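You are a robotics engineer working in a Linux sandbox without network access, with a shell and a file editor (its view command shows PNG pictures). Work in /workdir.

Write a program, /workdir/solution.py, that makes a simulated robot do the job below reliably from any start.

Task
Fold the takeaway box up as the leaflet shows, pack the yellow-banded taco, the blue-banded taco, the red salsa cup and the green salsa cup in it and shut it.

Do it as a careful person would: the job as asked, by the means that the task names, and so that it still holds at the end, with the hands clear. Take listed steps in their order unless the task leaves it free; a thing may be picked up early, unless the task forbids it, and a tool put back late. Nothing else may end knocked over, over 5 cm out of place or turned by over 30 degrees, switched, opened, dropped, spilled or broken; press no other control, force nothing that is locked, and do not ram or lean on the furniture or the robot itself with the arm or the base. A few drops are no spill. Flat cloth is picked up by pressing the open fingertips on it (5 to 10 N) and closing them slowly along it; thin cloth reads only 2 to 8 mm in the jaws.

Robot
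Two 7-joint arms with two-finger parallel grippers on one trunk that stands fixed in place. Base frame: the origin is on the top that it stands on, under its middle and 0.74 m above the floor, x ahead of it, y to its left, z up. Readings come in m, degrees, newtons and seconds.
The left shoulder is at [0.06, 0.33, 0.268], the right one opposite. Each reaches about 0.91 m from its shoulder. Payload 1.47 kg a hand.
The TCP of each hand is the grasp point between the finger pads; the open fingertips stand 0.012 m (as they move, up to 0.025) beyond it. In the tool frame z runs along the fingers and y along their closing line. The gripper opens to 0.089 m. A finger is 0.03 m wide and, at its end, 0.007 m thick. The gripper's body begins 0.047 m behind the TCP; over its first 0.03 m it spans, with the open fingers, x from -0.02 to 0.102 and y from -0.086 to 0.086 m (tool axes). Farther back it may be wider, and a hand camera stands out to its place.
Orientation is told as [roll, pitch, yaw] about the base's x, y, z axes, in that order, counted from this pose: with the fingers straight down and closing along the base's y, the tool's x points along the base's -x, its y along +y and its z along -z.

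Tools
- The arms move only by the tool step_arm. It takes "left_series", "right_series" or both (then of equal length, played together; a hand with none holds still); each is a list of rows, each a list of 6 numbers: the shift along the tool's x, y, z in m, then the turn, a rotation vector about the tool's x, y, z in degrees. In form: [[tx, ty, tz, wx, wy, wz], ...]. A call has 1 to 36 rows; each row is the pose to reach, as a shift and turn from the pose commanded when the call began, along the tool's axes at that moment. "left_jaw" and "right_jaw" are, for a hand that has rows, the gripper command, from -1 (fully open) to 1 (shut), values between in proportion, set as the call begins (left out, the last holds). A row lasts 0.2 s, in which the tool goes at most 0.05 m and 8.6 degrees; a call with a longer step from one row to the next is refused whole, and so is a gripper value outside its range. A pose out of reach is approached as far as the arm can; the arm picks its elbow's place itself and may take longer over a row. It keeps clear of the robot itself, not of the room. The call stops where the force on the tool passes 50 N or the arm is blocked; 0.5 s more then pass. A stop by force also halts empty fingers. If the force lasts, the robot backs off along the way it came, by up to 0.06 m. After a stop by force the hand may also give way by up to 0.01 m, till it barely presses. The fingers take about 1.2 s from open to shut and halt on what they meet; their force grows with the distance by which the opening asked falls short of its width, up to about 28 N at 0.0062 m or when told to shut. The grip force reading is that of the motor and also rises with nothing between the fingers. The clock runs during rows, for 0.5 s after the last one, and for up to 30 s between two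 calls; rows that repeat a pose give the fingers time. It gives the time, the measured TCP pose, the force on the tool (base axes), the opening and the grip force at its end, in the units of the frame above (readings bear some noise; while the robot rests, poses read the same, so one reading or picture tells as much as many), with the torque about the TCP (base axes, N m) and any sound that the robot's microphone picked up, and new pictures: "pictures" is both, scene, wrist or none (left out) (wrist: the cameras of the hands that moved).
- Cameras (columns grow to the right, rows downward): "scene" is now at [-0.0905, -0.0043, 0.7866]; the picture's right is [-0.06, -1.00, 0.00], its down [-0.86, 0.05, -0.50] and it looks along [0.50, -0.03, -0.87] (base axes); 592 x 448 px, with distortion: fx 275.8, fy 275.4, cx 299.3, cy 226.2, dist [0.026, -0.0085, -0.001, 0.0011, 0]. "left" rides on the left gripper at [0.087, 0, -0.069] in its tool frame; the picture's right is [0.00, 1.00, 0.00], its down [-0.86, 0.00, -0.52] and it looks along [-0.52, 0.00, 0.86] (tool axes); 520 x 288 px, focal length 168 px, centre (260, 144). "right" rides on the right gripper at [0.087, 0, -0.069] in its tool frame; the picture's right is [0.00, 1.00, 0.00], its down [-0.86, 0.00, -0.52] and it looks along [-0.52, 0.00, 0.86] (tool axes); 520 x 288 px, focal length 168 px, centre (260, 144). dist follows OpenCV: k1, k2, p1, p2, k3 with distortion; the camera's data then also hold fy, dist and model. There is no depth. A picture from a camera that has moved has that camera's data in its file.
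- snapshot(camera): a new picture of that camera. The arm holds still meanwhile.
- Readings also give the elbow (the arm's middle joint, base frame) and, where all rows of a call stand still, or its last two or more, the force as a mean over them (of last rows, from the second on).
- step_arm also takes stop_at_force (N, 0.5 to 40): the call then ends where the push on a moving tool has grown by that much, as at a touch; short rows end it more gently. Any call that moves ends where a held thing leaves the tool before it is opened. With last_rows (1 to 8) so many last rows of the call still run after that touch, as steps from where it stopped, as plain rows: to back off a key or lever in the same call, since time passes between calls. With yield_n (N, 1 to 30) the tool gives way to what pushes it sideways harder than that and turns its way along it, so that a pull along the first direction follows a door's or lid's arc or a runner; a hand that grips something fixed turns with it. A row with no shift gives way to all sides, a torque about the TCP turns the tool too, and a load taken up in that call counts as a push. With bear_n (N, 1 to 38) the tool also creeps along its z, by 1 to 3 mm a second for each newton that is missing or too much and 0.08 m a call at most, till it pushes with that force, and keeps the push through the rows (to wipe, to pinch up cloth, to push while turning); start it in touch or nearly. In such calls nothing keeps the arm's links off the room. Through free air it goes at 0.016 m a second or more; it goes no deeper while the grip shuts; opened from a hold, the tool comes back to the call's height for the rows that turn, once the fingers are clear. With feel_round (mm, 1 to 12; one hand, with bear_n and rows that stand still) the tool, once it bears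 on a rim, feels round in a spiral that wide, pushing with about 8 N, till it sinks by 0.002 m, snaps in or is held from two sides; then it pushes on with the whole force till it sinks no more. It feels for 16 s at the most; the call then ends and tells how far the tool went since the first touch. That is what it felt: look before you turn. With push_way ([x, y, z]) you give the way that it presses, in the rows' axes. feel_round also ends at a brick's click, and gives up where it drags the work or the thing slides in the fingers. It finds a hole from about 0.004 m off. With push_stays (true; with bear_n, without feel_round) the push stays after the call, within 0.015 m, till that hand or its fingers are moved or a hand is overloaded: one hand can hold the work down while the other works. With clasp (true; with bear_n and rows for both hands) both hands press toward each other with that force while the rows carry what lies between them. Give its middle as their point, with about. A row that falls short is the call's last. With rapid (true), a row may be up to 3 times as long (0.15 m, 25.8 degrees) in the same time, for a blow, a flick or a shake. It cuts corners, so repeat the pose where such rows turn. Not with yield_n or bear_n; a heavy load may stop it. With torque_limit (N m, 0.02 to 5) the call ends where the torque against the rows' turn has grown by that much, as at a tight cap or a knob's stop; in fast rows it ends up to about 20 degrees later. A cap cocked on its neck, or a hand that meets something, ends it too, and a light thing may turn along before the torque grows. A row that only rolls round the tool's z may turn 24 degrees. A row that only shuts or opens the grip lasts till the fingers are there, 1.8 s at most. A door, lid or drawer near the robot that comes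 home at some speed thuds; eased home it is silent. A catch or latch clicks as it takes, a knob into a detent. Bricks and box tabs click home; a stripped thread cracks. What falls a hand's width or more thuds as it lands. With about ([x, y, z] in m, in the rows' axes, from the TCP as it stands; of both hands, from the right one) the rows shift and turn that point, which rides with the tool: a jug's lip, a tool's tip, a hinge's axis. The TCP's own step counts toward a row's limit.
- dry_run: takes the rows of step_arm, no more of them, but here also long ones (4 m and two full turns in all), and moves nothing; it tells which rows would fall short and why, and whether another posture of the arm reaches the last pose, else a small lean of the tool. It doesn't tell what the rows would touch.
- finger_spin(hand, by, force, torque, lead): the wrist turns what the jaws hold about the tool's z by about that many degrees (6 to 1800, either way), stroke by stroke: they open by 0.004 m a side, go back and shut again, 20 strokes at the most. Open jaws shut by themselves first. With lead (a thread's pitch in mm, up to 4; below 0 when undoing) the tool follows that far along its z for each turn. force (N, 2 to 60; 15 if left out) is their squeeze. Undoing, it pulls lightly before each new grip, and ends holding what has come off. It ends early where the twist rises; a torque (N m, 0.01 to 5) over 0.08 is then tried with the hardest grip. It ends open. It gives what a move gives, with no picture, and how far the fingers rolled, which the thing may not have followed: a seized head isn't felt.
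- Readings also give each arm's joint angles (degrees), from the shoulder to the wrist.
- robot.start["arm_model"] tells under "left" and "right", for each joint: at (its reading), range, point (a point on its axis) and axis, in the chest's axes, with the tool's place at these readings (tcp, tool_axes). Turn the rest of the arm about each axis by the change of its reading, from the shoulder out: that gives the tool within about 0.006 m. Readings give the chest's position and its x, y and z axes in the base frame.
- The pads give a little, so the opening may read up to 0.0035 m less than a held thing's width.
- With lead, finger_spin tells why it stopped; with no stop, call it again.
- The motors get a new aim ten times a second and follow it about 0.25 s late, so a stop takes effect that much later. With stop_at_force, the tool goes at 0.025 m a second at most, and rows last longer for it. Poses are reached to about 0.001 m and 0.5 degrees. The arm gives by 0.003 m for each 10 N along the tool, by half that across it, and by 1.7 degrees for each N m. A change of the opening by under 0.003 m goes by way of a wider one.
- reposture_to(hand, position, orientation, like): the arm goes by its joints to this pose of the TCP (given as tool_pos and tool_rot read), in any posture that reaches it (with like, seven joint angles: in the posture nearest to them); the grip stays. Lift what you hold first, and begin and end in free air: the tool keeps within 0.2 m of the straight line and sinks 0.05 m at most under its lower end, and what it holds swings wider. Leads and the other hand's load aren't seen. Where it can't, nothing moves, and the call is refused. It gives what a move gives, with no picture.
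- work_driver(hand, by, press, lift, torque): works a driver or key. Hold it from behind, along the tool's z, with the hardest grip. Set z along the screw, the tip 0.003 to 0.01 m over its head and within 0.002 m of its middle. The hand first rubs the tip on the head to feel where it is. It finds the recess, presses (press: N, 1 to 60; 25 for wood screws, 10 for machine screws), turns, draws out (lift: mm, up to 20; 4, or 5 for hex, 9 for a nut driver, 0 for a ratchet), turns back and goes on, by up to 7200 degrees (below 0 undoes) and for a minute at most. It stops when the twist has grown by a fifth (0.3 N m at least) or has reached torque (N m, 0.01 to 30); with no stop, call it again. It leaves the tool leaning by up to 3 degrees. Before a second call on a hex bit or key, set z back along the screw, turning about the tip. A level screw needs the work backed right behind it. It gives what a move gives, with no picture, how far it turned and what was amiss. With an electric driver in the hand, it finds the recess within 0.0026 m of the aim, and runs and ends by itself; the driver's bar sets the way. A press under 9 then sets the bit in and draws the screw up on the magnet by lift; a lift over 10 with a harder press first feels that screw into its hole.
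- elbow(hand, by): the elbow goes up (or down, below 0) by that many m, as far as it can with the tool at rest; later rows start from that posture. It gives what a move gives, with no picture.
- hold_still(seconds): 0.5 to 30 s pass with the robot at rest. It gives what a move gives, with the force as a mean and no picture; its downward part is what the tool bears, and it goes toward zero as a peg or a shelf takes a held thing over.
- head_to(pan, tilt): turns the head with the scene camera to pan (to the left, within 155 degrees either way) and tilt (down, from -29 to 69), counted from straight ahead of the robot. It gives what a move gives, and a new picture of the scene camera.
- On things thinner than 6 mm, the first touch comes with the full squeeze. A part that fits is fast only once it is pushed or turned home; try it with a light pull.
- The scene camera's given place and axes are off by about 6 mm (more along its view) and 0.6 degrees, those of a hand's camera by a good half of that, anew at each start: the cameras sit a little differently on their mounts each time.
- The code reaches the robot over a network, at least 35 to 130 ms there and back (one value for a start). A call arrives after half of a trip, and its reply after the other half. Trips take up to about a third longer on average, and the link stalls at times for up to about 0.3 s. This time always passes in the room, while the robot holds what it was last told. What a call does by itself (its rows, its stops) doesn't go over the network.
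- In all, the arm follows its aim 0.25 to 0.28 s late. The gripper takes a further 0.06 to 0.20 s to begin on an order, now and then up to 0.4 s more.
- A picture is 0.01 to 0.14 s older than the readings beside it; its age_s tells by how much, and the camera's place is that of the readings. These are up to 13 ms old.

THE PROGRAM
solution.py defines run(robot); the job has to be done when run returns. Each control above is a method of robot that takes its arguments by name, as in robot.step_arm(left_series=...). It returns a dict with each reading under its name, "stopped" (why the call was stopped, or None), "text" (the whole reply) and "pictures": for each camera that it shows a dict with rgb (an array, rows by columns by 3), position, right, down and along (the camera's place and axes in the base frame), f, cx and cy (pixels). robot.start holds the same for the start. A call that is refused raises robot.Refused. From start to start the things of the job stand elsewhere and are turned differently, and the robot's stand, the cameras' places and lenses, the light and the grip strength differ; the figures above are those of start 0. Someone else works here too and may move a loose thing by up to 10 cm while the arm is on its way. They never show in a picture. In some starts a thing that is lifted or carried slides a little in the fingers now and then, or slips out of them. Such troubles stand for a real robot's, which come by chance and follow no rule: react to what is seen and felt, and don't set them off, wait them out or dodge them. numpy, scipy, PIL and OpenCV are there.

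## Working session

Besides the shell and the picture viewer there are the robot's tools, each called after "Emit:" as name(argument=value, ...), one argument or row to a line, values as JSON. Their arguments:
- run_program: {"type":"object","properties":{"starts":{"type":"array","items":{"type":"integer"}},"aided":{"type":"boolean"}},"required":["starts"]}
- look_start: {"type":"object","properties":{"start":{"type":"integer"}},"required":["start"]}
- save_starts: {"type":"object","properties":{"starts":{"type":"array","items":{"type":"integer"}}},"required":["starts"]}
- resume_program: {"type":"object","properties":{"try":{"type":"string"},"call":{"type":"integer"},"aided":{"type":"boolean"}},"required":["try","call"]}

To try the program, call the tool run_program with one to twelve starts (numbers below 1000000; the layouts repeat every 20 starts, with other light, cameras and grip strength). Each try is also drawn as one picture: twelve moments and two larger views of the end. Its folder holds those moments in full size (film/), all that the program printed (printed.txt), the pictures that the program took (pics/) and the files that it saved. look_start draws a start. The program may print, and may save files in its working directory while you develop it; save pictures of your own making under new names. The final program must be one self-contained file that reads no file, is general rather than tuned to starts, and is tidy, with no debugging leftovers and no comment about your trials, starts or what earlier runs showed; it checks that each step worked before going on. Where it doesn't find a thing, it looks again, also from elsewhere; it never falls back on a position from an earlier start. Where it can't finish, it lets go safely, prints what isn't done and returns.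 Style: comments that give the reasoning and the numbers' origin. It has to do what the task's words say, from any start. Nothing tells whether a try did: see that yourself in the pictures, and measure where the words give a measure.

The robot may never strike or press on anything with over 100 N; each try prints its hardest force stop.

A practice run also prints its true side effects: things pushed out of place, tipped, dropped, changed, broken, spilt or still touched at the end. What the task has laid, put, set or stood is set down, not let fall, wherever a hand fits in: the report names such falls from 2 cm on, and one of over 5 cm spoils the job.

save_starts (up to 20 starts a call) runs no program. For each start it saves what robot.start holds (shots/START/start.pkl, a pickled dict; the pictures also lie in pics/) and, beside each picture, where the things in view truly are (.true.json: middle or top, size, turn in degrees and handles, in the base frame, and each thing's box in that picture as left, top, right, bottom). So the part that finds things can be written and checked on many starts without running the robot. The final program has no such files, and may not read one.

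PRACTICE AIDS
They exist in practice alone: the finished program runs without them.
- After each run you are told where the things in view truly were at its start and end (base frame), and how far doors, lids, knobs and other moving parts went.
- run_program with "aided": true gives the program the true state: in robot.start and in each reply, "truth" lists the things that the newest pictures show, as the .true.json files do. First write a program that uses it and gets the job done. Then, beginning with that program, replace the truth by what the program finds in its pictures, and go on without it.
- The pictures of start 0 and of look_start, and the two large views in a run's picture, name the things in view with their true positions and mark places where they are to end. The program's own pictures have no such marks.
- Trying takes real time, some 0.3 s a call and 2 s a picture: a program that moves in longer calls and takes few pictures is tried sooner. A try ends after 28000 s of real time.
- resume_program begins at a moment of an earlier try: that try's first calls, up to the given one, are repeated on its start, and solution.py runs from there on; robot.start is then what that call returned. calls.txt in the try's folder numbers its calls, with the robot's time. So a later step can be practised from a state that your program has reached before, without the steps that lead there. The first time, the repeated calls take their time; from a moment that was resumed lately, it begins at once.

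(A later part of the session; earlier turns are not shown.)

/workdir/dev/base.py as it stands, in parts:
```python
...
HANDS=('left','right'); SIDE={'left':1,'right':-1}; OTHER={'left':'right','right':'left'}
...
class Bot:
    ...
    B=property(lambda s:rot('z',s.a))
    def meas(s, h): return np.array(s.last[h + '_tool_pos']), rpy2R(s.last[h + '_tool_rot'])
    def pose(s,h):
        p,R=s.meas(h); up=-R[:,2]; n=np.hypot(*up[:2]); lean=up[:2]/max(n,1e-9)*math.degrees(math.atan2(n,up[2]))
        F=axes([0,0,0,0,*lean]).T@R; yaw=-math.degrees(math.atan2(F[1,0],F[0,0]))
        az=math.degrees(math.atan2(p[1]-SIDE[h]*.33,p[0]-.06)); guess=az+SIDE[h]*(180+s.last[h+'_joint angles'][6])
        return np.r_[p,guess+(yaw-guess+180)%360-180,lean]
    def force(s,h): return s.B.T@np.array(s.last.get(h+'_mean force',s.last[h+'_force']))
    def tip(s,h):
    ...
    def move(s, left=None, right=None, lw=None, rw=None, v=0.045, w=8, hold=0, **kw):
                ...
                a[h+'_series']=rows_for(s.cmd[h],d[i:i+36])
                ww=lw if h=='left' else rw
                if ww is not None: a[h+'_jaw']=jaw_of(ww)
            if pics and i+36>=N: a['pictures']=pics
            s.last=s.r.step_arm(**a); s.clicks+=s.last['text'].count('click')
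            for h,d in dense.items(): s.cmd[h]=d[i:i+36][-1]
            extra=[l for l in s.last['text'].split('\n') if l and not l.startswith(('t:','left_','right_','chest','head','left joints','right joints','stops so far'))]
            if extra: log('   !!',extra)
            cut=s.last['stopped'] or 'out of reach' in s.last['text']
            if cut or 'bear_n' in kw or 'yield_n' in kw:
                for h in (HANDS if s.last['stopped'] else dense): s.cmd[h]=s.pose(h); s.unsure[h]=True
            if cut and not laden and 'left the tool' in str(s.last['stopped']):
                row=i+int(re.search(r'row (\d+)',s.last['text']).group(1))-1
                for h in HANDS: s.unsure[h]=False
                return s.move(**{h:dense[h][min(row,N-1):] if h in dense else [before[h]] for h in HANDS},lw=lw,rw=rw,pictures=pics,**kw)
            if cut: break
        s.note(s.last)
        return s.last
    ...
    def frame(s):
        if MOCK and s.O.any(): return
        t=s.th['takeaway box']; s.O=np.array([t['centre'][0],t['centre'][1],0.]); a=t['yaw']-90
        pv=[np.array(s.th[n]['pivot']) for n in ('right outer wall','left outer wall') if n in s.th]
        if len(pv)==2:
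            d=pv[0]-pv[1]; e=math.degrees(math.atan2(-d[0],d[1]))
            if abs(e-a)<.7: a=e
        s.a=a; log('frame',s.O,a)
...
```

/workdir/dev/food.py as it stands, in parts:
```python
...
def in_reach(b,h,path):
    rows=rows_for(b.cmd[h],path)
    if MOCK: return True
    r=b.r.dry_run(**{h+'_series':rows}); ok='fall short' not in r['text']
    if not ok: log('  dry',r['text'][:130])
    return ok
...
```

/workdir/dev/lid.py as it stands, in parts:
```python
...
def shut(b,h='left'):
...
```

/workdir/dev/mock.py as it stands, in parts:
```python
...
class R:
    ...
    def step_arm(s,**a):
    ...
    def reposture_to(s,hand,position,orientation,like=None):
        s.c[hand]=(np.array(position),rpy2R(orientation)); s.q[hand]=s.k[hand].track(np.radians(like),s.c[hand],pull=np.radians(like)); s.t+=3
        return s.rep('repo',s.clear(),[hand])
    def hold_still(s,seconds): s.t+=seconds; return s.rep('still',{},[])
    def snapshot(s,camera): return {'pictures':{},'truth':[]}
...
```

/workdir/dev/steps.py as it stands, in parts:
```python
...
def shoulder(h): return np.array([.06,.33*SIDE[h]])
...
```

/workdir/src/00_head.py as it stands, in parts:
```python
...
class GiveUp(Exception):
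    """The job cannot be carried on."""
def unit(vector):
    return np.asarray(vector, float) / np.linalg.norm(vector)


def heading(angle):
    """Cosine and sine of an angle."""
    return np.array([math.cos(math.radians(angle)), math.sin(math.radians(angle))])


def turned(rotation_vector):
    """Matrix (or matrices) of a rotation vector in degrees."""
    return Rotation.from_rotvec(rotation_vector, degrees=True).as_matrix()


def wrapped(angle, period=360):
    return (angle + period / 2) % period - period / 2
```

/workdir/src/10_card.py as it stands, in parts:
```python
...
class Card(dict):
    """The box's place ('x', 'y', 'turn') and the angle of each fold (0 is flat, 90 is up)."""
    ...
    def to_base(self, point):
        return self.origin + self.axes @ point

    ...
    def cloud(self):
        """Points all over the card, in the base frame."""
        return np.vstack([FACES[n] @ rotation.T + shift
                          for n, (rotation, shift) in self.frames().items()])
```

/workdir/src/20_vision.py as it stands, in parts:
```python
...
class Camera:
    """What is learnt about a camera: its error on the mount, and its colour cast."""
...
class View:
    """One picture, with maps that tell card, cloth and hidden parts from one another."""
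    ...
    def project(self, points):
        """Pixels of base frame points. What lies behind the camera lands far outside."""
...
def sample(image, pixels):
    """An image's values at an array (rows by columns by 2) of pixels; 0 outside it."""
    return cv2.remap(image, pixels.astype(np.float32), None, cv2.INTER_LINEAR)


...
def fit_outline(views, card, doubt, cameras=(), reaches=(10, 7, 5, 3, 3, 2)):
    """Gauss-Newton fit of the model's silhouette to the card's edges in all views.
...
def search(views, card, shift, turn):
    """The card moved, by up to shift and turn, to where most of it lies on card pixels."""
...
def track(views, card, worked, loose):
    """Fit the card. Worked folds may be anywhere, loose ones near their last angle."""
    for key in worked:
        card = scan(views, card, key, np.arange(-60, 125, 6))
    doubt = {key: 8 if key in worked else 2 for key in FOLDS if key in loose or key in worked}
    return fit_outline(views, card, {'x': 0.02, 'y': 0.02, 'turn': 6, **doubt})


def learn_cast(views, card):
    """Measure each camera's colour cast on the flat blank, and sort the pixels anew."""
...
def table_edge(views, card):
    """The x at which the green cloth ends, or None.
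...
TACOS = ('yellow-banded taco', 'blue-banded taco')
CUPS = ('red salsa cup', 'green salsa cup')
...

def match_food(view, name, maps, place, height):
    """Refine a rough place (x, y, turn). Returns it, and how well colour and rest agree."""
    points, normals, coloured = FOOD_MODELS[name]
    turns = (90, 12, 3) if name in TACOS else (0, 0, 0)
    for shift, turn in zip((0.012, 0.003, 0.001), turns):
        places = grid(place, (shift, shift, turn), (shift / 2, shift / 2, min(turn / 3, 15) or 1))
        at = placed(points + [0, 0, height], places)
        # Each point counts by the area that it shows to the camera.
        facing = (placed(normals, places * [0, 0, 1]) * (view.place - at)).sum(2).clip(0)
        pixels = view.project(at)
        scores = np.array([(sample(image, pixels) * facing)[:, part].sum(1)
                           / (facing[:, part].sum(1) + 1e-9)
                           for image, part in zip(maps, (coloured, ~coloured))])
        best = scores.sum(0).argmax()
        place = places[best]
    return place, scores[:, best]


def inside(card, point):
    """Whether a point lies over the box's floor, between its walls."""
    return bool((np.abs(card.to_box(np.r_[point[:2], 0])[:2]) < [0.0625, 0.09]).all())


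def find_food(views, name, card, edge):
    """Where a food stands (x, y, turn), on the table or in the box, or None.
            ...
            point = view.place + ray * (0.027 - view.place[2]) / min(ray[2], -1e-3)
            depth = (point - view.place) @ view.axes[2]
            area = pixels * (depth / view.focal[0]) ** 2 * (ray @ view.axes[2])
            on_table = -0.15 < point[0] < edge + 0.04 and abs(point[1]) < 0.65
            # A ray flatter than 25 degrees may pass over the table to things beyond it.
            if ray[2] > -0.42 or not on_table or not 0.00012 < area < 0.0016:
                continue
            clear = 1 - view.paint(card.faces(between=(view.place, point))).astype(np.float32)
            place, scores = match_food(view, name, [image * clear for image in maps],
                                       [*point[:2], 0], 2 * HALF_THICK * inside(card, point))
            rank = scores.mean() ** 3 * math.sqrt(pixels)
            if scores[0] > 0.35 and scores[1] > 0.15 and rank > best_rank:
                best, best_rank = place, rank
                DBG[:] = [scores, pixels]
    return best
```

```bash
cd /workdir/src; python3 - <<'E'
s=open('20_vision.py').read()
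s=s.replace("def match_food(view, name, maps, place, height):","def match_food(view, name, maps, clear, place, height):")
s=s.replace("""        pixels = view.project(at)
        scores = np.array([(sample(image, pixels) * facing)[:, part].sum(1)
                           / (facing[:, part].sum(1) + 1e-9)
""","""        pixels = view.project(at)
        # What a wall hides counts neither way, but a food that is mostly hidden cannot score.
        weights = facing * sample(clear, pixels)
        scores = np.array([(sample(image, pixels) * weights)[:, part].sum(1)
                           / (0.8 * weights + 0.2 * facing + 1e-9)[:, part].sum(1)
""")
s=s.replace("""            place, scores = match_food(view, name, [image * clear for image in maps],
                                       [*point[:2], 0], 2 * HALF_THICK * inside(card, point))""","""            place, scores = match_food(view, name, maps, clear, [*point[:2], 0],
                                       2 * HALF_THICK * inside(card, point))""")
s=s.replace("                DBG[:] = [scores, pixels]\n","")
open('20_vision.py','w').write(s)
E
cat > 30_hands.py <<'E'
# ---------------------------------------------------------------------------- the hands
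#
# A pose is [x, y, z, yaw, lean_x, lean_y]: the TCP, the hand's turn about its fingers, and how
# far its wrist leans toward +x and +y. The left hand has its camera at the back at yaw 0,
# forward at 180 and outward at 270; the right hand has the same at the negative yaws. Yaws are
# never wrapped, so that a path between two of them stays within the wrist's range.

FINGERS_DOWN = np.diag([-1.0, 1.0, -1.0])
OPEN = 0.089
FAR_SIDE = np.array([-0.015, 0, 0])  # a finger's narrow side away from the camera (half of 30 mm)
FINGER_BACK = np.array([0, 0.0045, 0])  # a point on the back of a shut fingertip


class Upset(Exception):
    """A step cannot go on as planned: the hands draw back, look, and try again."""


def tool_axes(poses):
    """The tool's axes (as columns) at a pose, or at each of an array of them."""
    zero = 0 * poses[..., 3]
    lean = turned(np.stack([-poses[..., 5], poses[..., 4], zero], -1))
    return lean @ turned(np.stack([zero, zero, poses[..., 3]], -1)) @ FINGERS_DOWN


def pose_of(position, axes, near_yaw):
    up = -axes[:, 2]
    aslant = np.hypot(*up[:2])
    lean = up[:2] / max(aslant, 1e-9) * math.degrees(math.atan2(aslant, up[2]))
    rest = tool_axes(np.r_[0, 0, 0, 0, lean]).T @ axes
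    yaw = -math.degrees(math.atan2(rest[1, 0], rest[0, 0]))
    return np.r_[position, near_yaw + wrapped(yaw - near_yaw), lean]


def finger_length(width):
    """How far the fingertips stand beyond the TCP: they swing on links of 55 mm, from 12 mm
    beyond it when open to 25 mm when nearly shut."""
    return math.sqrt(0.055 ** 2 - (width / 2 - 0.009) ** 2) - 0.030


def tip_pose(tip, yaw, lean, width, offset=(0, 0, 0)):
    """The pose that puts the fingertips' middle, plus an offset in tool axes, at a point."""
    pose = np.r_[tip, yaw, lean].astype(float)
    pose[:3] -= tool_axes(pose) @ (np.array([0, 0, finger_length(width)]) + offset)
    return pose


def raised(pose, height):
    return pose + [0, 0, height, 0, 0, 0]


def rows_for(start, path):
    """Rows of step_arm for a path. Past half a turn the rotation vector keeps its direction."""
    axes, rows, last = tool_axes(start), [], np.zeros(3)
    for pose in path:
        turn = Rotation.from_matrix(axes.T @ tool_axes(pose)).as_rotvec(degrees=True)
        long_way = turn * (1 - 360 / max(np.linalg.norm(turn), 1e-9))
        last = turn if np.linalg.norm(turn - last) <= np.linalg.norm(long_way - last) else long_way
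        rows.append([*axes.T @ (pose - start)[:3], *last])
    return rows


class Hand:
    """One arm. Its rows count from the pose last commanded, which is kept as aim."""

    def __init__(self, job, name):
        self.job, self.name, self.side = job, name, SIDE[name]
        self.shoulder = np.array([0.06, 0.33 * self.side, 0.268])
        self.aim, self.aim_known = self.pose, True
        self.laden = False

    @property
    def other(self):
        return self.job.hands[OTHER[self.name]]

    def reading(self, key):
        return self.job.reply.get(f'{self.name}_{key}')

    @property
    def pose(self):
        """The measured pose. The wrist's last joint tells which of the equal yaws it has."""
        position = np.array(self.reading('tool_pos'))
        axes = Rotation.from_euler('xyz', self.reading('tool_rot'), degrees=True).as_matrix()
        yaw = self.bearing(position) + self.side * (180 + self.reading('joint angles')[6])
        return pose_of(position, axes @ FINGERS_DOWN, yaw)

    @property
    def force(self):
        """The force on the tool in the box's axes; the mean where there is one."""
        mean = self.reading('mean force')
        return self.job.card.axes.T @ (self.reading('force') if mean is None else mean)

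    @property
    def width(self):
        return self.reading('width')

    def bearing(self, point):
        return math.degrees(math.atan2(point[1] - self.shoulder[1], point[0] - self.shoulder[0]))

    def miss(self, pose):
        """What to add to a pose to make up for the 1 to 3 mm by which the arm stands off it."""
        return np.clip(pose - self.pose, -0.003, 0.003) * [1, 1, 1, 0, 0, 0]

    def go(self, path, width=None, pace=0.045, spin=8, rest=0, touch=None):
        """Move through a pose or a list of them, at most pace m and spin degrees a row, and
        stay for rest rows. With touch (N) stop there, and return whether that happened."""
        poses, ahead = [self.aim, *np.atleast_2d(path)], []
        for a, b in zip(poses, poses[1:]):
            rows = max(np.linalg.norm((b - a)[:3]) / pace, np.linalg.norm((b - a)[3:]) / spin)
            ahead += list(np.linspace(a, b, max(1, math.ceil(rows - 1e-6)) + 1)[1:])
        ahead += ahead[-1:] * rest
        order = {}
        if width is not None:
            order[f'{self.name}_jaw'] = float(np.clip(1 - 2 * width / OPEN, -1, 1))
        if touch is not None:
            order['stop_at_force'] = touch
        part, ahead = ahead[:36], ahead[36:]
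        order[f'{self.name}_series'] = rows_for(self.aim, part)
        reply = self.job.note(self.job.robot.step_arm(**order))
        if reply['stopped']:
            others_aim = self.other.aim
            for hand in (self, self.other):
                hand.aim, hand.aim_known = hand.pose, False
            if 'left the tool' in reply['stopped'] and not self.laden:
                # Card that slides off open fingers also ends a call. The stop takes the other
                # hand's push away, so that is put back before going on.
                self.other.go(others_aim)
                done = min(int(re.search(r'row (\d+)', reply['text']).group(1)), len(part))
                return self.go(part[done - 1:] + ahead, width, touch=touch)
            if touch is not None and 'left the tool' not in reply['stopped']:
                return True
            raise Upset(f'the {self.name} hand was stopped: {reply["stopped"]}')
        self.aim = part[-1]
        if 'out of reach' in reply['text']:
            self.aim, self.aim_known = self.pose, False
            if np.linalg.norm((self.aim - part[-1])[:3]) > 0.008:
                raise Upset(f'the {self.name} hand cannot reach its place')
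        return bool(ahead) and self.go(ahead, width, touch=touch)

    def feel_to(self, path, touch=15, rest=1):
        """Go slowly through what should be free air; a touch there ends the step."""
        if self.go(path, touch=touch, rest=rest):
            raise Upset(f'the {self.name} hand met something')

    def jaws(self, width, rest=4):
        self.go(self.aim, width, rest=rest)

    def travel(self, goal, width=None, load=(), skip=None, **options):
        """Go to a pose by a way that clears the box, the food and the robot itself."""
        room = Room(self, max(width or 0, self.width), load, skip)
        self.go(route(room, self.aim, goal), width, **options)

    def reaches(self, path):
        text = self.job.robot.dry_run(**{f'{self.name}_series': rows_for(self.aim, path)})['text']
        return 'fall short' not in text

    def take_aim(self):
        """After a stop the commanded pose is known only roughly; set it anew, in free air."""
        if not self.aim_known:
            angles = Rotation.from_matrix(tool_axes(self.aim) @ FINGERS_DOWN).as_euler('xyz', True)
            self.job.note(self.job.robot.reposture_to(
                hand=self.name, position=self.aim[:3].tolist(), orientation=angles.tolist(),
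                like=list(self.reading('joint angles'))))
            self.aim_known = True

    def hold_down(self, pose, force):
        """Set the fingertips on the card at this pose and press with that force (N).

        The arm gives about 0.33 mm for each newton, and under load its tip creeps away from
        the shoulder by 0.15 mm for each; both are put in beforehand, the rest by feel.
        """
        first = min(force, 18)
        creep = unit((self.shoulder - pose[:3])[:2]) * 0.00015 * first
        self.feel_to(raised(pose, 0.005))
        self.go(pose + [*creep, -0.00033 * first, 0, 0, 0], pace=0.003, rest=2)
        if self.pose[2] > pose[2] + 0.005:
            raise Upset('the holding hand did not get down to the card')
        # Open fingers are stiffer, and are not to be pushed sideways: they would fold in.
        give = np.array([0.00042] * 3 if self.width < 0.05 else [0, 0, 0.00018])
        for _ in range(6):
            error = (self.force - [0, 0, force]) * give
            if (np.abs(error) <= 2.5 * give).all():
                break
            error[:2] *= self.force[2] > 5
            shift = self.job.card.axes @ np.clip(error, -0.006, 0.006)
            self.go(self.aim + np.r_[shift, 0, 0, 0], pace=0.003, rest=2)
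        if self.force[2] < 0.6 * force:
            raise Upset('the holding hand found nothing to press on')

    def lift_off(self, *then):
        """End a push straight upward, so that the card is not dragged along."""
        pose = self.pose
        self.go([pose, raised(pose, 0.004)], pace=0.006)
        self.go([raised(pose, 0.05), *then])


E
cat > 40_route.py <<'E'
# ---------------------------------------------------------------------------- ways through the air


def hand_balls(width):
    """Balls (x, y, z, radius in tool axes) that enclose a hand; the last one is the wrist."""
    tip, balls = finger_length(width), []
    for s in (1, -1):
        balls += [(0, s * (width / 2 + 0.003), tip - 0.012, 0.015),  # fingertip
                  (0, s * (width / 2 + 0.006), tip - 0.04, 0.016),  # finger
                  (0, s * (width / 2 + 0.025), -0.055, 0.02),  # knuckle
                  (0, s * 0.028, -0.065, 0.03)]  # palm
    return np.array(balls + [(0.092, 0, -0.086, 0.026), (0.055, 0, -0.11, 0.02),  # camera
                             (0, 0, -0.11, 0.05), (-0.035, 0, -0.10, 0.028), (0, 0, -0.18, 0.04),
                             (0, 0, -0.25, 0.055)])


def arm_balls(hand, poses, width, load=()):
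    """Middles and radii of the balls of load, hand and (the last two) forearm at each pose."""
    balls = np.vstack([*load, hand_balls(width)])
    middles = poses[:, None, :3] + balls[:, :3] @ tool_axes(poses).transpose(0, 2, 1)
    wrists = middles[:, -1]
    toward = hand.shoulder - wrists
    toward[:, 2] = np.maximum(toward[:, 2], 0) + 0.05  # the elbow stays above the wrist
    toward /= np.linalg.norm(toward, axis=1, keepdims=True)
    forearms = wrists[:, None] + toward[:, None] * [[0.07], [0.14]]
    return np.concatenate([middles, forearms], 1), np.r_[balls[:, 3], 0.055, 0.05]


def food_balls(name, place):
    """Balls that enclose a food standing at (x, y, turn)."""
    return [np.r_[place[:2] + along * heading(place[2]), 0.013, 0.024]
            for along in ((-0.032, 0, 0.032) if name in TACOS else (0,))]


def rod_distance(points, start, end):
    start, along = np.array(start, float), np.subtract(end, start)
    share = np.clip((points - start) @ along / (along @ along), 0, 1)
    return np.linalg.norm(points - start - share[..., None] * along, axis=-1)


class Room:
    """What one hand has to keep clear of; the robot does not keep its hands apart by itself."""

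    def __init__(self, hand, width, load=(), skip=None):
        self.hand, self.width, self.load = hand, width, load
        self.table = -0.01
        self.card = cKDTree(hand.job.card.cloud())
        middles, radii = arm_balls(hand.other, hand.other.aim[None], hand.other.width)
        things = [np.c_[middles[0], radii]]
        for name, place in hand.job.food.items():
            things += food_balls(name, place) if name != skip else []
        self.things = np.vstack(things)

    def gaps(self, poses):
        """The least clearance at each pose. The arm's own limits count as obstacles too."""
        middles, radii = arm_balls(self.hand, poses, self.width, self.load)
        to_things = np.linalg.norm(middles[:, :, None] - self.things[:, :3], axis=-1)
        free = np.minimum.reduce([
            self.card.query(middles, distance_upper_bound=0.1)[0],
            (to_things - self.things[:, 3]).min(-1),
            rod_distance(middles, (0, 0, 0), (-0.03, 0, 0.8)) - 0.03,  # the head's post
            rod_distance(middles, (0.045, 0, 0), (0.045, 0, 0.08)) - 0.03,  # and its foot
            middles[..., 2] - self.table])
        for hand in (self.hand, self.hand.other):
            column = rod_distance(middles[:, :-2], hand.shoulder * [1, 1, 0], hand.shoulder)
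            free[:, :-2] = np.minimum(free[:, :-2], column - 0.072)
        # The elbow lets the wrist be 0.215 to 0.66 m from the shoulder, and the wrist rolls
        # 175 degrees either way from the arm's own direction.
        arm = middles[:, -3] - self.hand.shoulder
        length = np.linalg.norm(arm, axis=1)
        roll = poses[:, 3] - np.degrees(np.arctan2(arm[:, 1], arm[:, 0])) - 180 * self.hand.side
        return np.minimum.reduce([(free - radii).min(1), length - 0.215, 0.66 - length,
                                  (175 - np.abs(roll)) * 0.002])


def turn_lean(poses, way):
    """Poses with the lean turned by the yaw; between such poses a hand keeps its tilt."""
    poses = np.array(poses, float)
    lean = (poses[..., 4] + 1j * poses[..., 5]) * np.exp(1j * way * np.radians(poses[..., 3]))
    poses[..., 4], poses[..., 5] = lean.real, lean.imag
    return poses


def route(room, start, goal, margin=0.022):
    """A short way by two points that keeps the margin where it can (a cross-entropy search).

    With a load the way is also kept low, and the hand's tilt steady.
    """
    laden = len(room.load) > 0
    ends = turn_lean([start, goal], -1)
    shares = np.linspace(0, 1, 11)[1:, None]

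    def corners(vias):
        both = np.broadcast_to(ends, (len(vias), 2, 6))
        return np.concatenate([both[:, :1], vias, both[:, 1:]], 1)

    def costs(vias):
        points = corners(vias)
        legs = np.diff(points, axis=1)
        poses = turn_lean(points[:, :-1, None] + legs[:, :, None] * shares, 1)
        gaps = room.gaps(poses.reshape(-1, 6)).reshape(poses.shape[:3])
        lengths = np.linalg.norm(legs * [1, 1, 1, 0.001, 0.002, 0.002], axis=2, keepdims=True)
        toll = 1 + (np.maximum(0, margin - gaps) / 0.004) ** 2 + 15 * laden * poses[..., 2]
        return ((lengths / len(shares) + 0.003) * toll).sum((1, 2)), gaps.min((1, 2))

    best = straight = ends[0] + (ends[1] - ends[0]) * np.array([[1], [2]]) / 3
    (lowest,), (gap,) = costs(best[None])
    enough = min(0.012, room.gaps(np.array([start, goal])).min() - 0.002)
    dice = np.random.default_rng(0)
    for attempt in range(5 if gap < margin else 0):
        middle = straight
        spread = np.array([0.08, 0.08, 0.06, 45] + [0 if laden else 12] * 2) * (1 + attempt / 3)
        for _ in range(14):
            vias = middle + spread * dice.standard_normal((80, 2, 6))
            cost, gaps = costs(vias)
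            top = np.argsort(cost)[:10]
            middle, spread = vias[top].mean(0), (spread + vias[top].std(0)) / 2
            if cost[top[0]] < lowest:
                best, lowest, gap = vias[top[0]], cost[top[0]], gaps[top[0]]
        if gap >= enough:
            break
    points = corners(best[None])[0]
    path = [np.linspace(a, b, int(abs(b[3] - a[3]) / 15) + 2)[1:]
            for a, b in zip(points, points[1:])]
    return list(turn_lean(np.vstack(path), 1))


E
cat > 50_job.py <<'E'
# ---------------------------------------------------------------------------- keeping track

LOCKED_SIDE = {'outer': 90, 'rim': 89, 'inner': 91, 'front ear': 90, 'back ear': 90}
GOOD_FIT, FAIR_FIT = 0.85, 0.7  # shares of the card's outline that have to match


class Job:
    """The robot, and all that is known of the box and the food."""

    def __init__(self, robot):
        self.robot, self.reply = robot, robot.start
        self.hands = {name: Hand(self, name) for name in HANDS}
        self.left, self.right = self.hands['left'], self.hands['right']
        # The mounts' errors, as given for the robot: 6 mm and 0.6 degrees, half that on a hand.
        self.cameras = {'scene': Camera(0.006, 0.6), 'left': Camera(0.0035, 0.35),
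                        'right': Camera(0.0035, 0.35)}
        self.card = self.seen_card = Card({'x': 0.25})  # a stand-in till the blank is found
        self.worked = []  # folds bent since the last look
        self.locked = []  # sides whose tabs are home
        self.edge = None  # x of the table's far edge
        self.food = {}  # name: (x, y, turn), of what stands on the table
        self.packed = {}  # name: (X, Y), of what is in the box
        self.clicks = 0

    def note(self, reply):
        self.reply = reply
        self.clicks += reply['text'].count('click')
        return reply

    def wait(self, seconds):
        self.note(self.robot.hold_still(seconds=seconds))

    def pose(self, tip, yaw, lean_x=0, lean_y=0, width=0.0, offset=(0, 0, 0)):
        """As tip_pose, with point, yaw and lean given in the box frame."""
        return tip_pose(self.card.to_base(np.array(tip, float)), yaw + self.card['turn'],
                        self.card.axes[:2, :2] @ [lean_x, lean_y], width, offset)

    def expect(self, changes):
        """Note what a step should have done; the next look starts from there."""
        self.card = self.card.but(changes)
        self.worked += [key for key in changes if key in FOLDS]

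    def look(self, *cameras):
        return [View(self.cameras[name], self.robot.snapshot(camera=name)['pictures'][name])
                for name in cameras or self.cameras]

    def refit(self, views):
        """Fit the card as expected; failing that, search for it and doubt every fold."""
        held = [f'{side} {fold}' for side in self.locked for fold in LOCKED_SIDE]
        loose = [key for key in FOLDS if key not in held]
        card = track(views, self.card, [], [])[0]
        fits = [track(views, card, [key for key in loose if key in self.worked], loose)]
        for guess in (self.card, self.seen_card):
            if max(agreed for _, agreed in fits) < GOOD_FIT:
                card = track(views, search(views, guess, 0.135, 45), [], [])[0]
                fits.append(track(views, card, loose, loose))
        return max(fits, key=lambda fit: fit[1])

    def note_food(self, views):
        for name in TACOS + CUPS:
            place = None if name in self.packed else find_food(views, name, self.card, self.edge)
            if place is not None:
                self.food[name] = place


def watch_pose(hand, back=0.0):
    """Ahead of the box and to its side, with the camera looking down and back at it."""
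    card, s = hand.job.card, hand.side
    tip = [max(card['x'], 0.29) + 0.06, card['y'] + (0.15 + back) * s, 0.18 + back]
    return tip_pose(tip, 225 * s, [15.5, 15.5 * s], OPEN)


def stand_by(hand, pose):
    """Bring a hand to a pose in free air and open it, which clears its camera's view."""
    if np.abs((hand.aim - pose) * [1, 1, 1, 0.002, 0.002, 0.002]).max() > 0.02:
        hand.travel(pose, rest=2)
    hand.take_aim()
    if hand.width < OPEN - 0.004:
        hand.jaws(OPEN)


def stand_aside(hand):
    stand_by(hand, watch_pose(hand) + [0, 0.08 * hand.side, 0, 0, 0, 0])


def review(first):
    """Draw both hands back, this one first, and see where the box is and how it is folded."""
    job = first.job
    for back in (0.0, 0.07):
        for hand in (first, first.other):
            stand_by(hand, watch_pose(hand, back))
        views = job.look()
        card, agreed = job.refit(views)
        if agreed > FAIR_FIT:
            job.card = job.seen_card = card
            job.worked = []
            job.note_food(views)
            return
    raise GiveUp('the box cannot be made out')


def confirm(hand):
    """Just before a touch, see that the box has not been moved since the last look."""
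    job = hand.job
    views = job.look(hand.name, 'scene')
    here, agreed = track(views, job.card, [], [])
    there, rival = track(views, search(views, job.card, 0.12, 30), [], [])
    found = there if rival > agreed + 0.1 else here
    shift = np.linalg.norm(found.origin - job.card.origin)
    if max(agreed, rival) > 0.5 and (shift > 0.008 or abs(found['turn'] - job.card['turn']) > 4):
        job.card = found
        raise Upset('the box has been moved')


def survey(job):
    """Find the blank, the table's edge and the food, and calibrate the cameras on the blank.

    A camera's error on its mount turns with the hand and the blank's place does not, so views
    at several yaws tell the two apart.
    """
    # The hand that is farther over on the other's side clears the middle first.
    for hand in sorted(job.hands.values(), key=lambda hand: hand.side * hand.aim[1]):
        stand_by(hand, np.array([0.40, 0.28 * hand.side, 0.26, 180 * hand.side, 0, 0]))
    job.robot.head_to(pan=0, tilt=62)
    views = job.look()
    job.card = search(views, job.card, 0.21, 75)
    for hand in job.hands.values():
        s = hand.side
        stand_by(hand, np.array([0.31, job.card['y'] / 2 + 0.15 * s, 0.17, 270 * s, 0, 15 * s]))
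    views += job.look(*HANDS)
    for hand in job.hands.values():
        s = hand.side
        stand_by(hand, np.array([0.33, job.card['y'] / 2 + 0.20 * s, 0.21, 150 * s, 12, 15 * s]))
    views += job.look(*HANDS)
    for hand in job.hands.values():
        stand_by(hand, watch_pose(hand))
    views += job.look()
    learn_cast(views, job.card)
    card, agreed = fit_outline(views, job.card, {'x': 0.02, 'y': 0.02, 'turn': 6},
                               list(job.cameras.values()))
    edge = table_edge(views, card)
    if agreed > GOOD_FIT and edge is not None:
        job.card = job.seen_card = card
        job.edge = edge
        job.note_food(views)


def look_for(job, name):
    """Look for a food from over each part of the table in turn."""
    job.food.pop(name, None)
    for x, y in ((0.36, 0.44), (0.32, 0.16), (0.44, 0.30)):
        for hand in (job.right, job.left) if name in TACOS else (job.left, job.right):
            stand_aside(hand.other)
            stand_by(hand, np.array([x, y * hand.side, 0.27, 180 * hand.side, 8, 0]))
            place = find_food(job.look(hand.name, 'scene'), name, job.card, job.edge)
            if place is not None:
                job.food[name] = place
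                return
    raise GiveUp(f'the {name} cannot be found')


E
```

```text
(no output)
```

```bash
cd /workdir; ls; ls src dev; wc -l src/*.py dev/*.py
```

```text
data
dev
pics
runs
shots
solution.py
src
start0
dev:
base.py
calls.py
card.py
data.py
e1.py
eyes_truth.py
food.py
lg.sh
lid.py
main.py
mk.sh
mock.py
mont.py
old
plan.py
rect.py
steps.py
steps_old.py
vt.py

src:
00_head.py
10_card.py
20_vision.py
30_hands.py
40_route.py
50_job.py
    49 src/00_head.py
   118 src/10_card.py
   371 src/20_vision.py
   195 src/30_hands.py
   127 src/40_route.py
   161 src/50_job.py
   133 dev/base.py
    11 dev/calls.py
    22 dev/card.py
    25 dev/data.py
    12 dev/e1.py
    49 dev/eyes_truth.py
    61 dev/food.py
    56 dev/lid.py
    32 dev/main.py
   103 dev/mock.py
    11 dev/mont.py
    66 dev/plan.py
    15 dev/rect.py
   176 dev/steps.py
   120 dev/steps_old.py
    26 dev/vt.py
  1939 total
```

```bash
cd /workdir; cat src/00_head.py src/10_card.py
```

```text
"""Fold a takeaway box from its flat blank, pack two tacos and two salsa cups, and shut it.

Order of the work, as on the leaflet: front and back wall up, their ears in, each side wall up
and rolled over the ears till its tabs click, food in, the lid's wings in, lid down with its
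flap tucked behind the front wall.

Card springs back by 45 to 70 degrees, so every crease is bent well past its place and held for
some seconds. A flat panel cannot be got at from above, so the blank is worked at the table's
edge, where a finger can come from below. After each step the hands draw back and a jointed
model of the card is fitted to the pictures; it gives the box's place and every fold's angle.

Lengths are in m and angles in degrees unless said otherwise. The box frame has its origin in
the middle of the box's floor, X toward the front wall, Y to the left and Z up.
"""
import math
import re

import cv2
import numpy as np
from scipy.spatial import cKDTree
from scipy.spatial.transform import Rotation

HANDS = ('left', 'right')
SIDE = {'left': 1, 'right': -1}
OTHER = {'left': 'right', 'right': 'left'}


class GiveUp(Exception):
    """The job cannot be carried on."""


def unit(vector):
    return np.asarray(vector, float) / np.linalg.norm(vector)


def heading(angle):
    """Cosine and sine of an angle."""
    return np.array([math.cos(math.radians(angle)), math.sin(math.radians(angle))])


def turned(rotation_vector):
    """Matrix (or matrices) of a rotation vector in degrees."""
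    return Rotation.from_rotvec(rotation_vector, degrees=True).as_matrix()


def wrapped(angle, period=360):
    return (angle + period / 2) % period - period / 2


# ---------------------------------------------------------------------------- the card

HALF_THICK = 0.0015  # the card is 3 mm thick; creases lie in its middle plane


def blank_panels():
    """name: (parent, point on the crease, direction away from the parent, outline), in mm.

    The outlines are those of the flat blank in the box frame, measured in top views of it.
    """
    def both(half):
        return half + [(x, -y) for x, y in half[::-1]]

    panels = {
        'floor': (None, None, None, both([(64, 98.3), (-64, 98.3)])),
        'front': ('floor', (64, 0), (1, 0),
                  both([(64, 95), (121.2, 95), (121.2, 11), (113, 6)])),
        'back': ('floor', (-64, 0), (-1, 0), both([(-64, 95), (-122.5, 95)])),
        'lid': ('back', (-122.5, 0), (-1, 0), both([(-122.5, 86.5), (-245.5, 86.5)])),
        'tuck': ('lid', (-245.5, 0), (-1, 0),
                 both([(-245.5, 82.4), (-278, 82.4), (-291, 77), (-296.3, 64)])),
    }
    one_side = {
        'outer': ('floor', [(64, 98.3), (64, 156.3), (-64, 156.3), (-64, 98.3)]),
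        'rim': ('outer', [(61.5, 156.3), (61.5, 163.2), (-61.5, 163.2), (-61.5, 156.3)]),
        'inner': ('rim', [(61.5, 163.2), (58, 218.5), (46, 218.5), (44, 221.2), (22, 221.2),
                          (20, 218.5), (-20, 218.5), (-22, 221.2), (-44, 221.2), (-46, 218.5),
                          (-58, 218.5), (-61.5, 163.2)]),
        'front ear': ('front', [(67, 95), (69, 154), (103, 154), (117.6, 129), (120.5, 95)]),
        'back ear': ('back', [(-67, 95), (-69, 154), (-103, 154), (-117.6, 129), (-120.5, 95)]),
        'wing': ('lid', [(-123, 86.5), (-125, 96), (-136.5, 111.5), (-158, 128.3),
                         (-178, 136.8), (-220.7, 136.8), (-240, 86.5)]),
    }
    for hand, s in SIDE.items():
        for name, (parent, outline) in one_side.items():
            parent = f'{hand} {parent}' if parent in one_side else parent
            panels[f'{hand} {name}'] = (parent, (0, outline[0][1] * s), (0, s),
                                        [(x, y * s) for x, y in outline])
    return panels


PANELS = blank_panels()
FOLDS = list(PANELS)[1:]
OUTLINES = {name: np.c_[panel[3], np.zeros(len(panel[3]))] / 1000
            for name, panel in PANELS.items()}


def rim_points(outline, step):
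    """Points along an outline, and the outline's direction at each."""
    points, ways = [], []
    for a, b in zip(outline, np.roll(outline, -1, 0)):
        count = max(1, round(np.linalg.norm(b - a) / step))
        points += [a + (b - a) * (i + 0.5) / count for i in range(count)]
        ways += [unit(b - a)] * count
    return np.array(points), np.array(ways)


def face_points(outline, step):
    """Points that cover a panel, its rim included."""
    flat = outline[:, :2].astype(np.float32)
    low, high = flat.min(0), flat.max(0)
    inside = [(x, y, 0) for x in np.arange(low[0], high[0], step)
              for y in np.arange(low[1], high[1], step)
              if cv2.pointPolygonTest(flat, (float(x), float(y)), False) > 0]
    return np.vstack([outline, rim_points(outline, step)[0]] + inside)


RIMS = {name: rim_points(outline, 0.004) for name, outline in OUTLINES.items()}
FACES = {name: face_points(outline, 0.008) for name, outline in OUTLINES.items()}


class Card(dict):
    """The box's place ('x', 'y', 'turn') and the angle of each fold (0 is flat, 90 is up)."""

    def __init__(self, values=()):
        super().__init__(dict.fromkeys(['x', 'y', 'turn'] + FOLDS, 0.0))
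        self.update(values)

    def but(self, changes):
        return Card({**self, **changes})

    @property
    def origin(self):
        return np.array([self['x'], self['y'], 0.0])

    @property
    def axes(self):
        return turned([0, 0, self['turn']])

    def to_box(self, point):
        return self.axes.T @ (point - self.origin)

    def to_base(self, point):
        return self.origin + self.axes @ point

    def frames(self):
        """For each panel the rotation and shift that take its flat outline to the base frame."""
        bends = turned([np.array([PANELS[n][2][1], -PANELS[n][2][0], 0]) * self[n] for n in FOLDS])
        frames = {'floor': (self.axes, self.origin + [0, 0, HALF_THICK])}
        for name, bend in zip(FOLDS, bends):
            rotation, shift = frames[PANELS[name][0]]
            crease = np.r_[PANELS[name][1], 0] / 1000
            frames[name] = (rotation @ bend, shift + rotation @ (crease - bend @ crease))
        return frames

    def faces(self, between=None):
        """Both faces of every panel (or of those whose plane parts two points), as polygons."""
        return [(OUTLINES[name] + [0, 0, z]) @ rotation.T + shift
                for name, (rotation, shift) in self.frames().items()
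                if between is None or np.prod((between - shift) @ rotation[:, 2]) < 0
                for z in (-HALF_THICK, HALF_THICK)]

    def cloud(self):
        """Points all over the card, in the base frame."""
        return np.vstack([FACES[n] @ rotation.T + shift
                          for n, (rotation, shift) in self.frames().items()])
```

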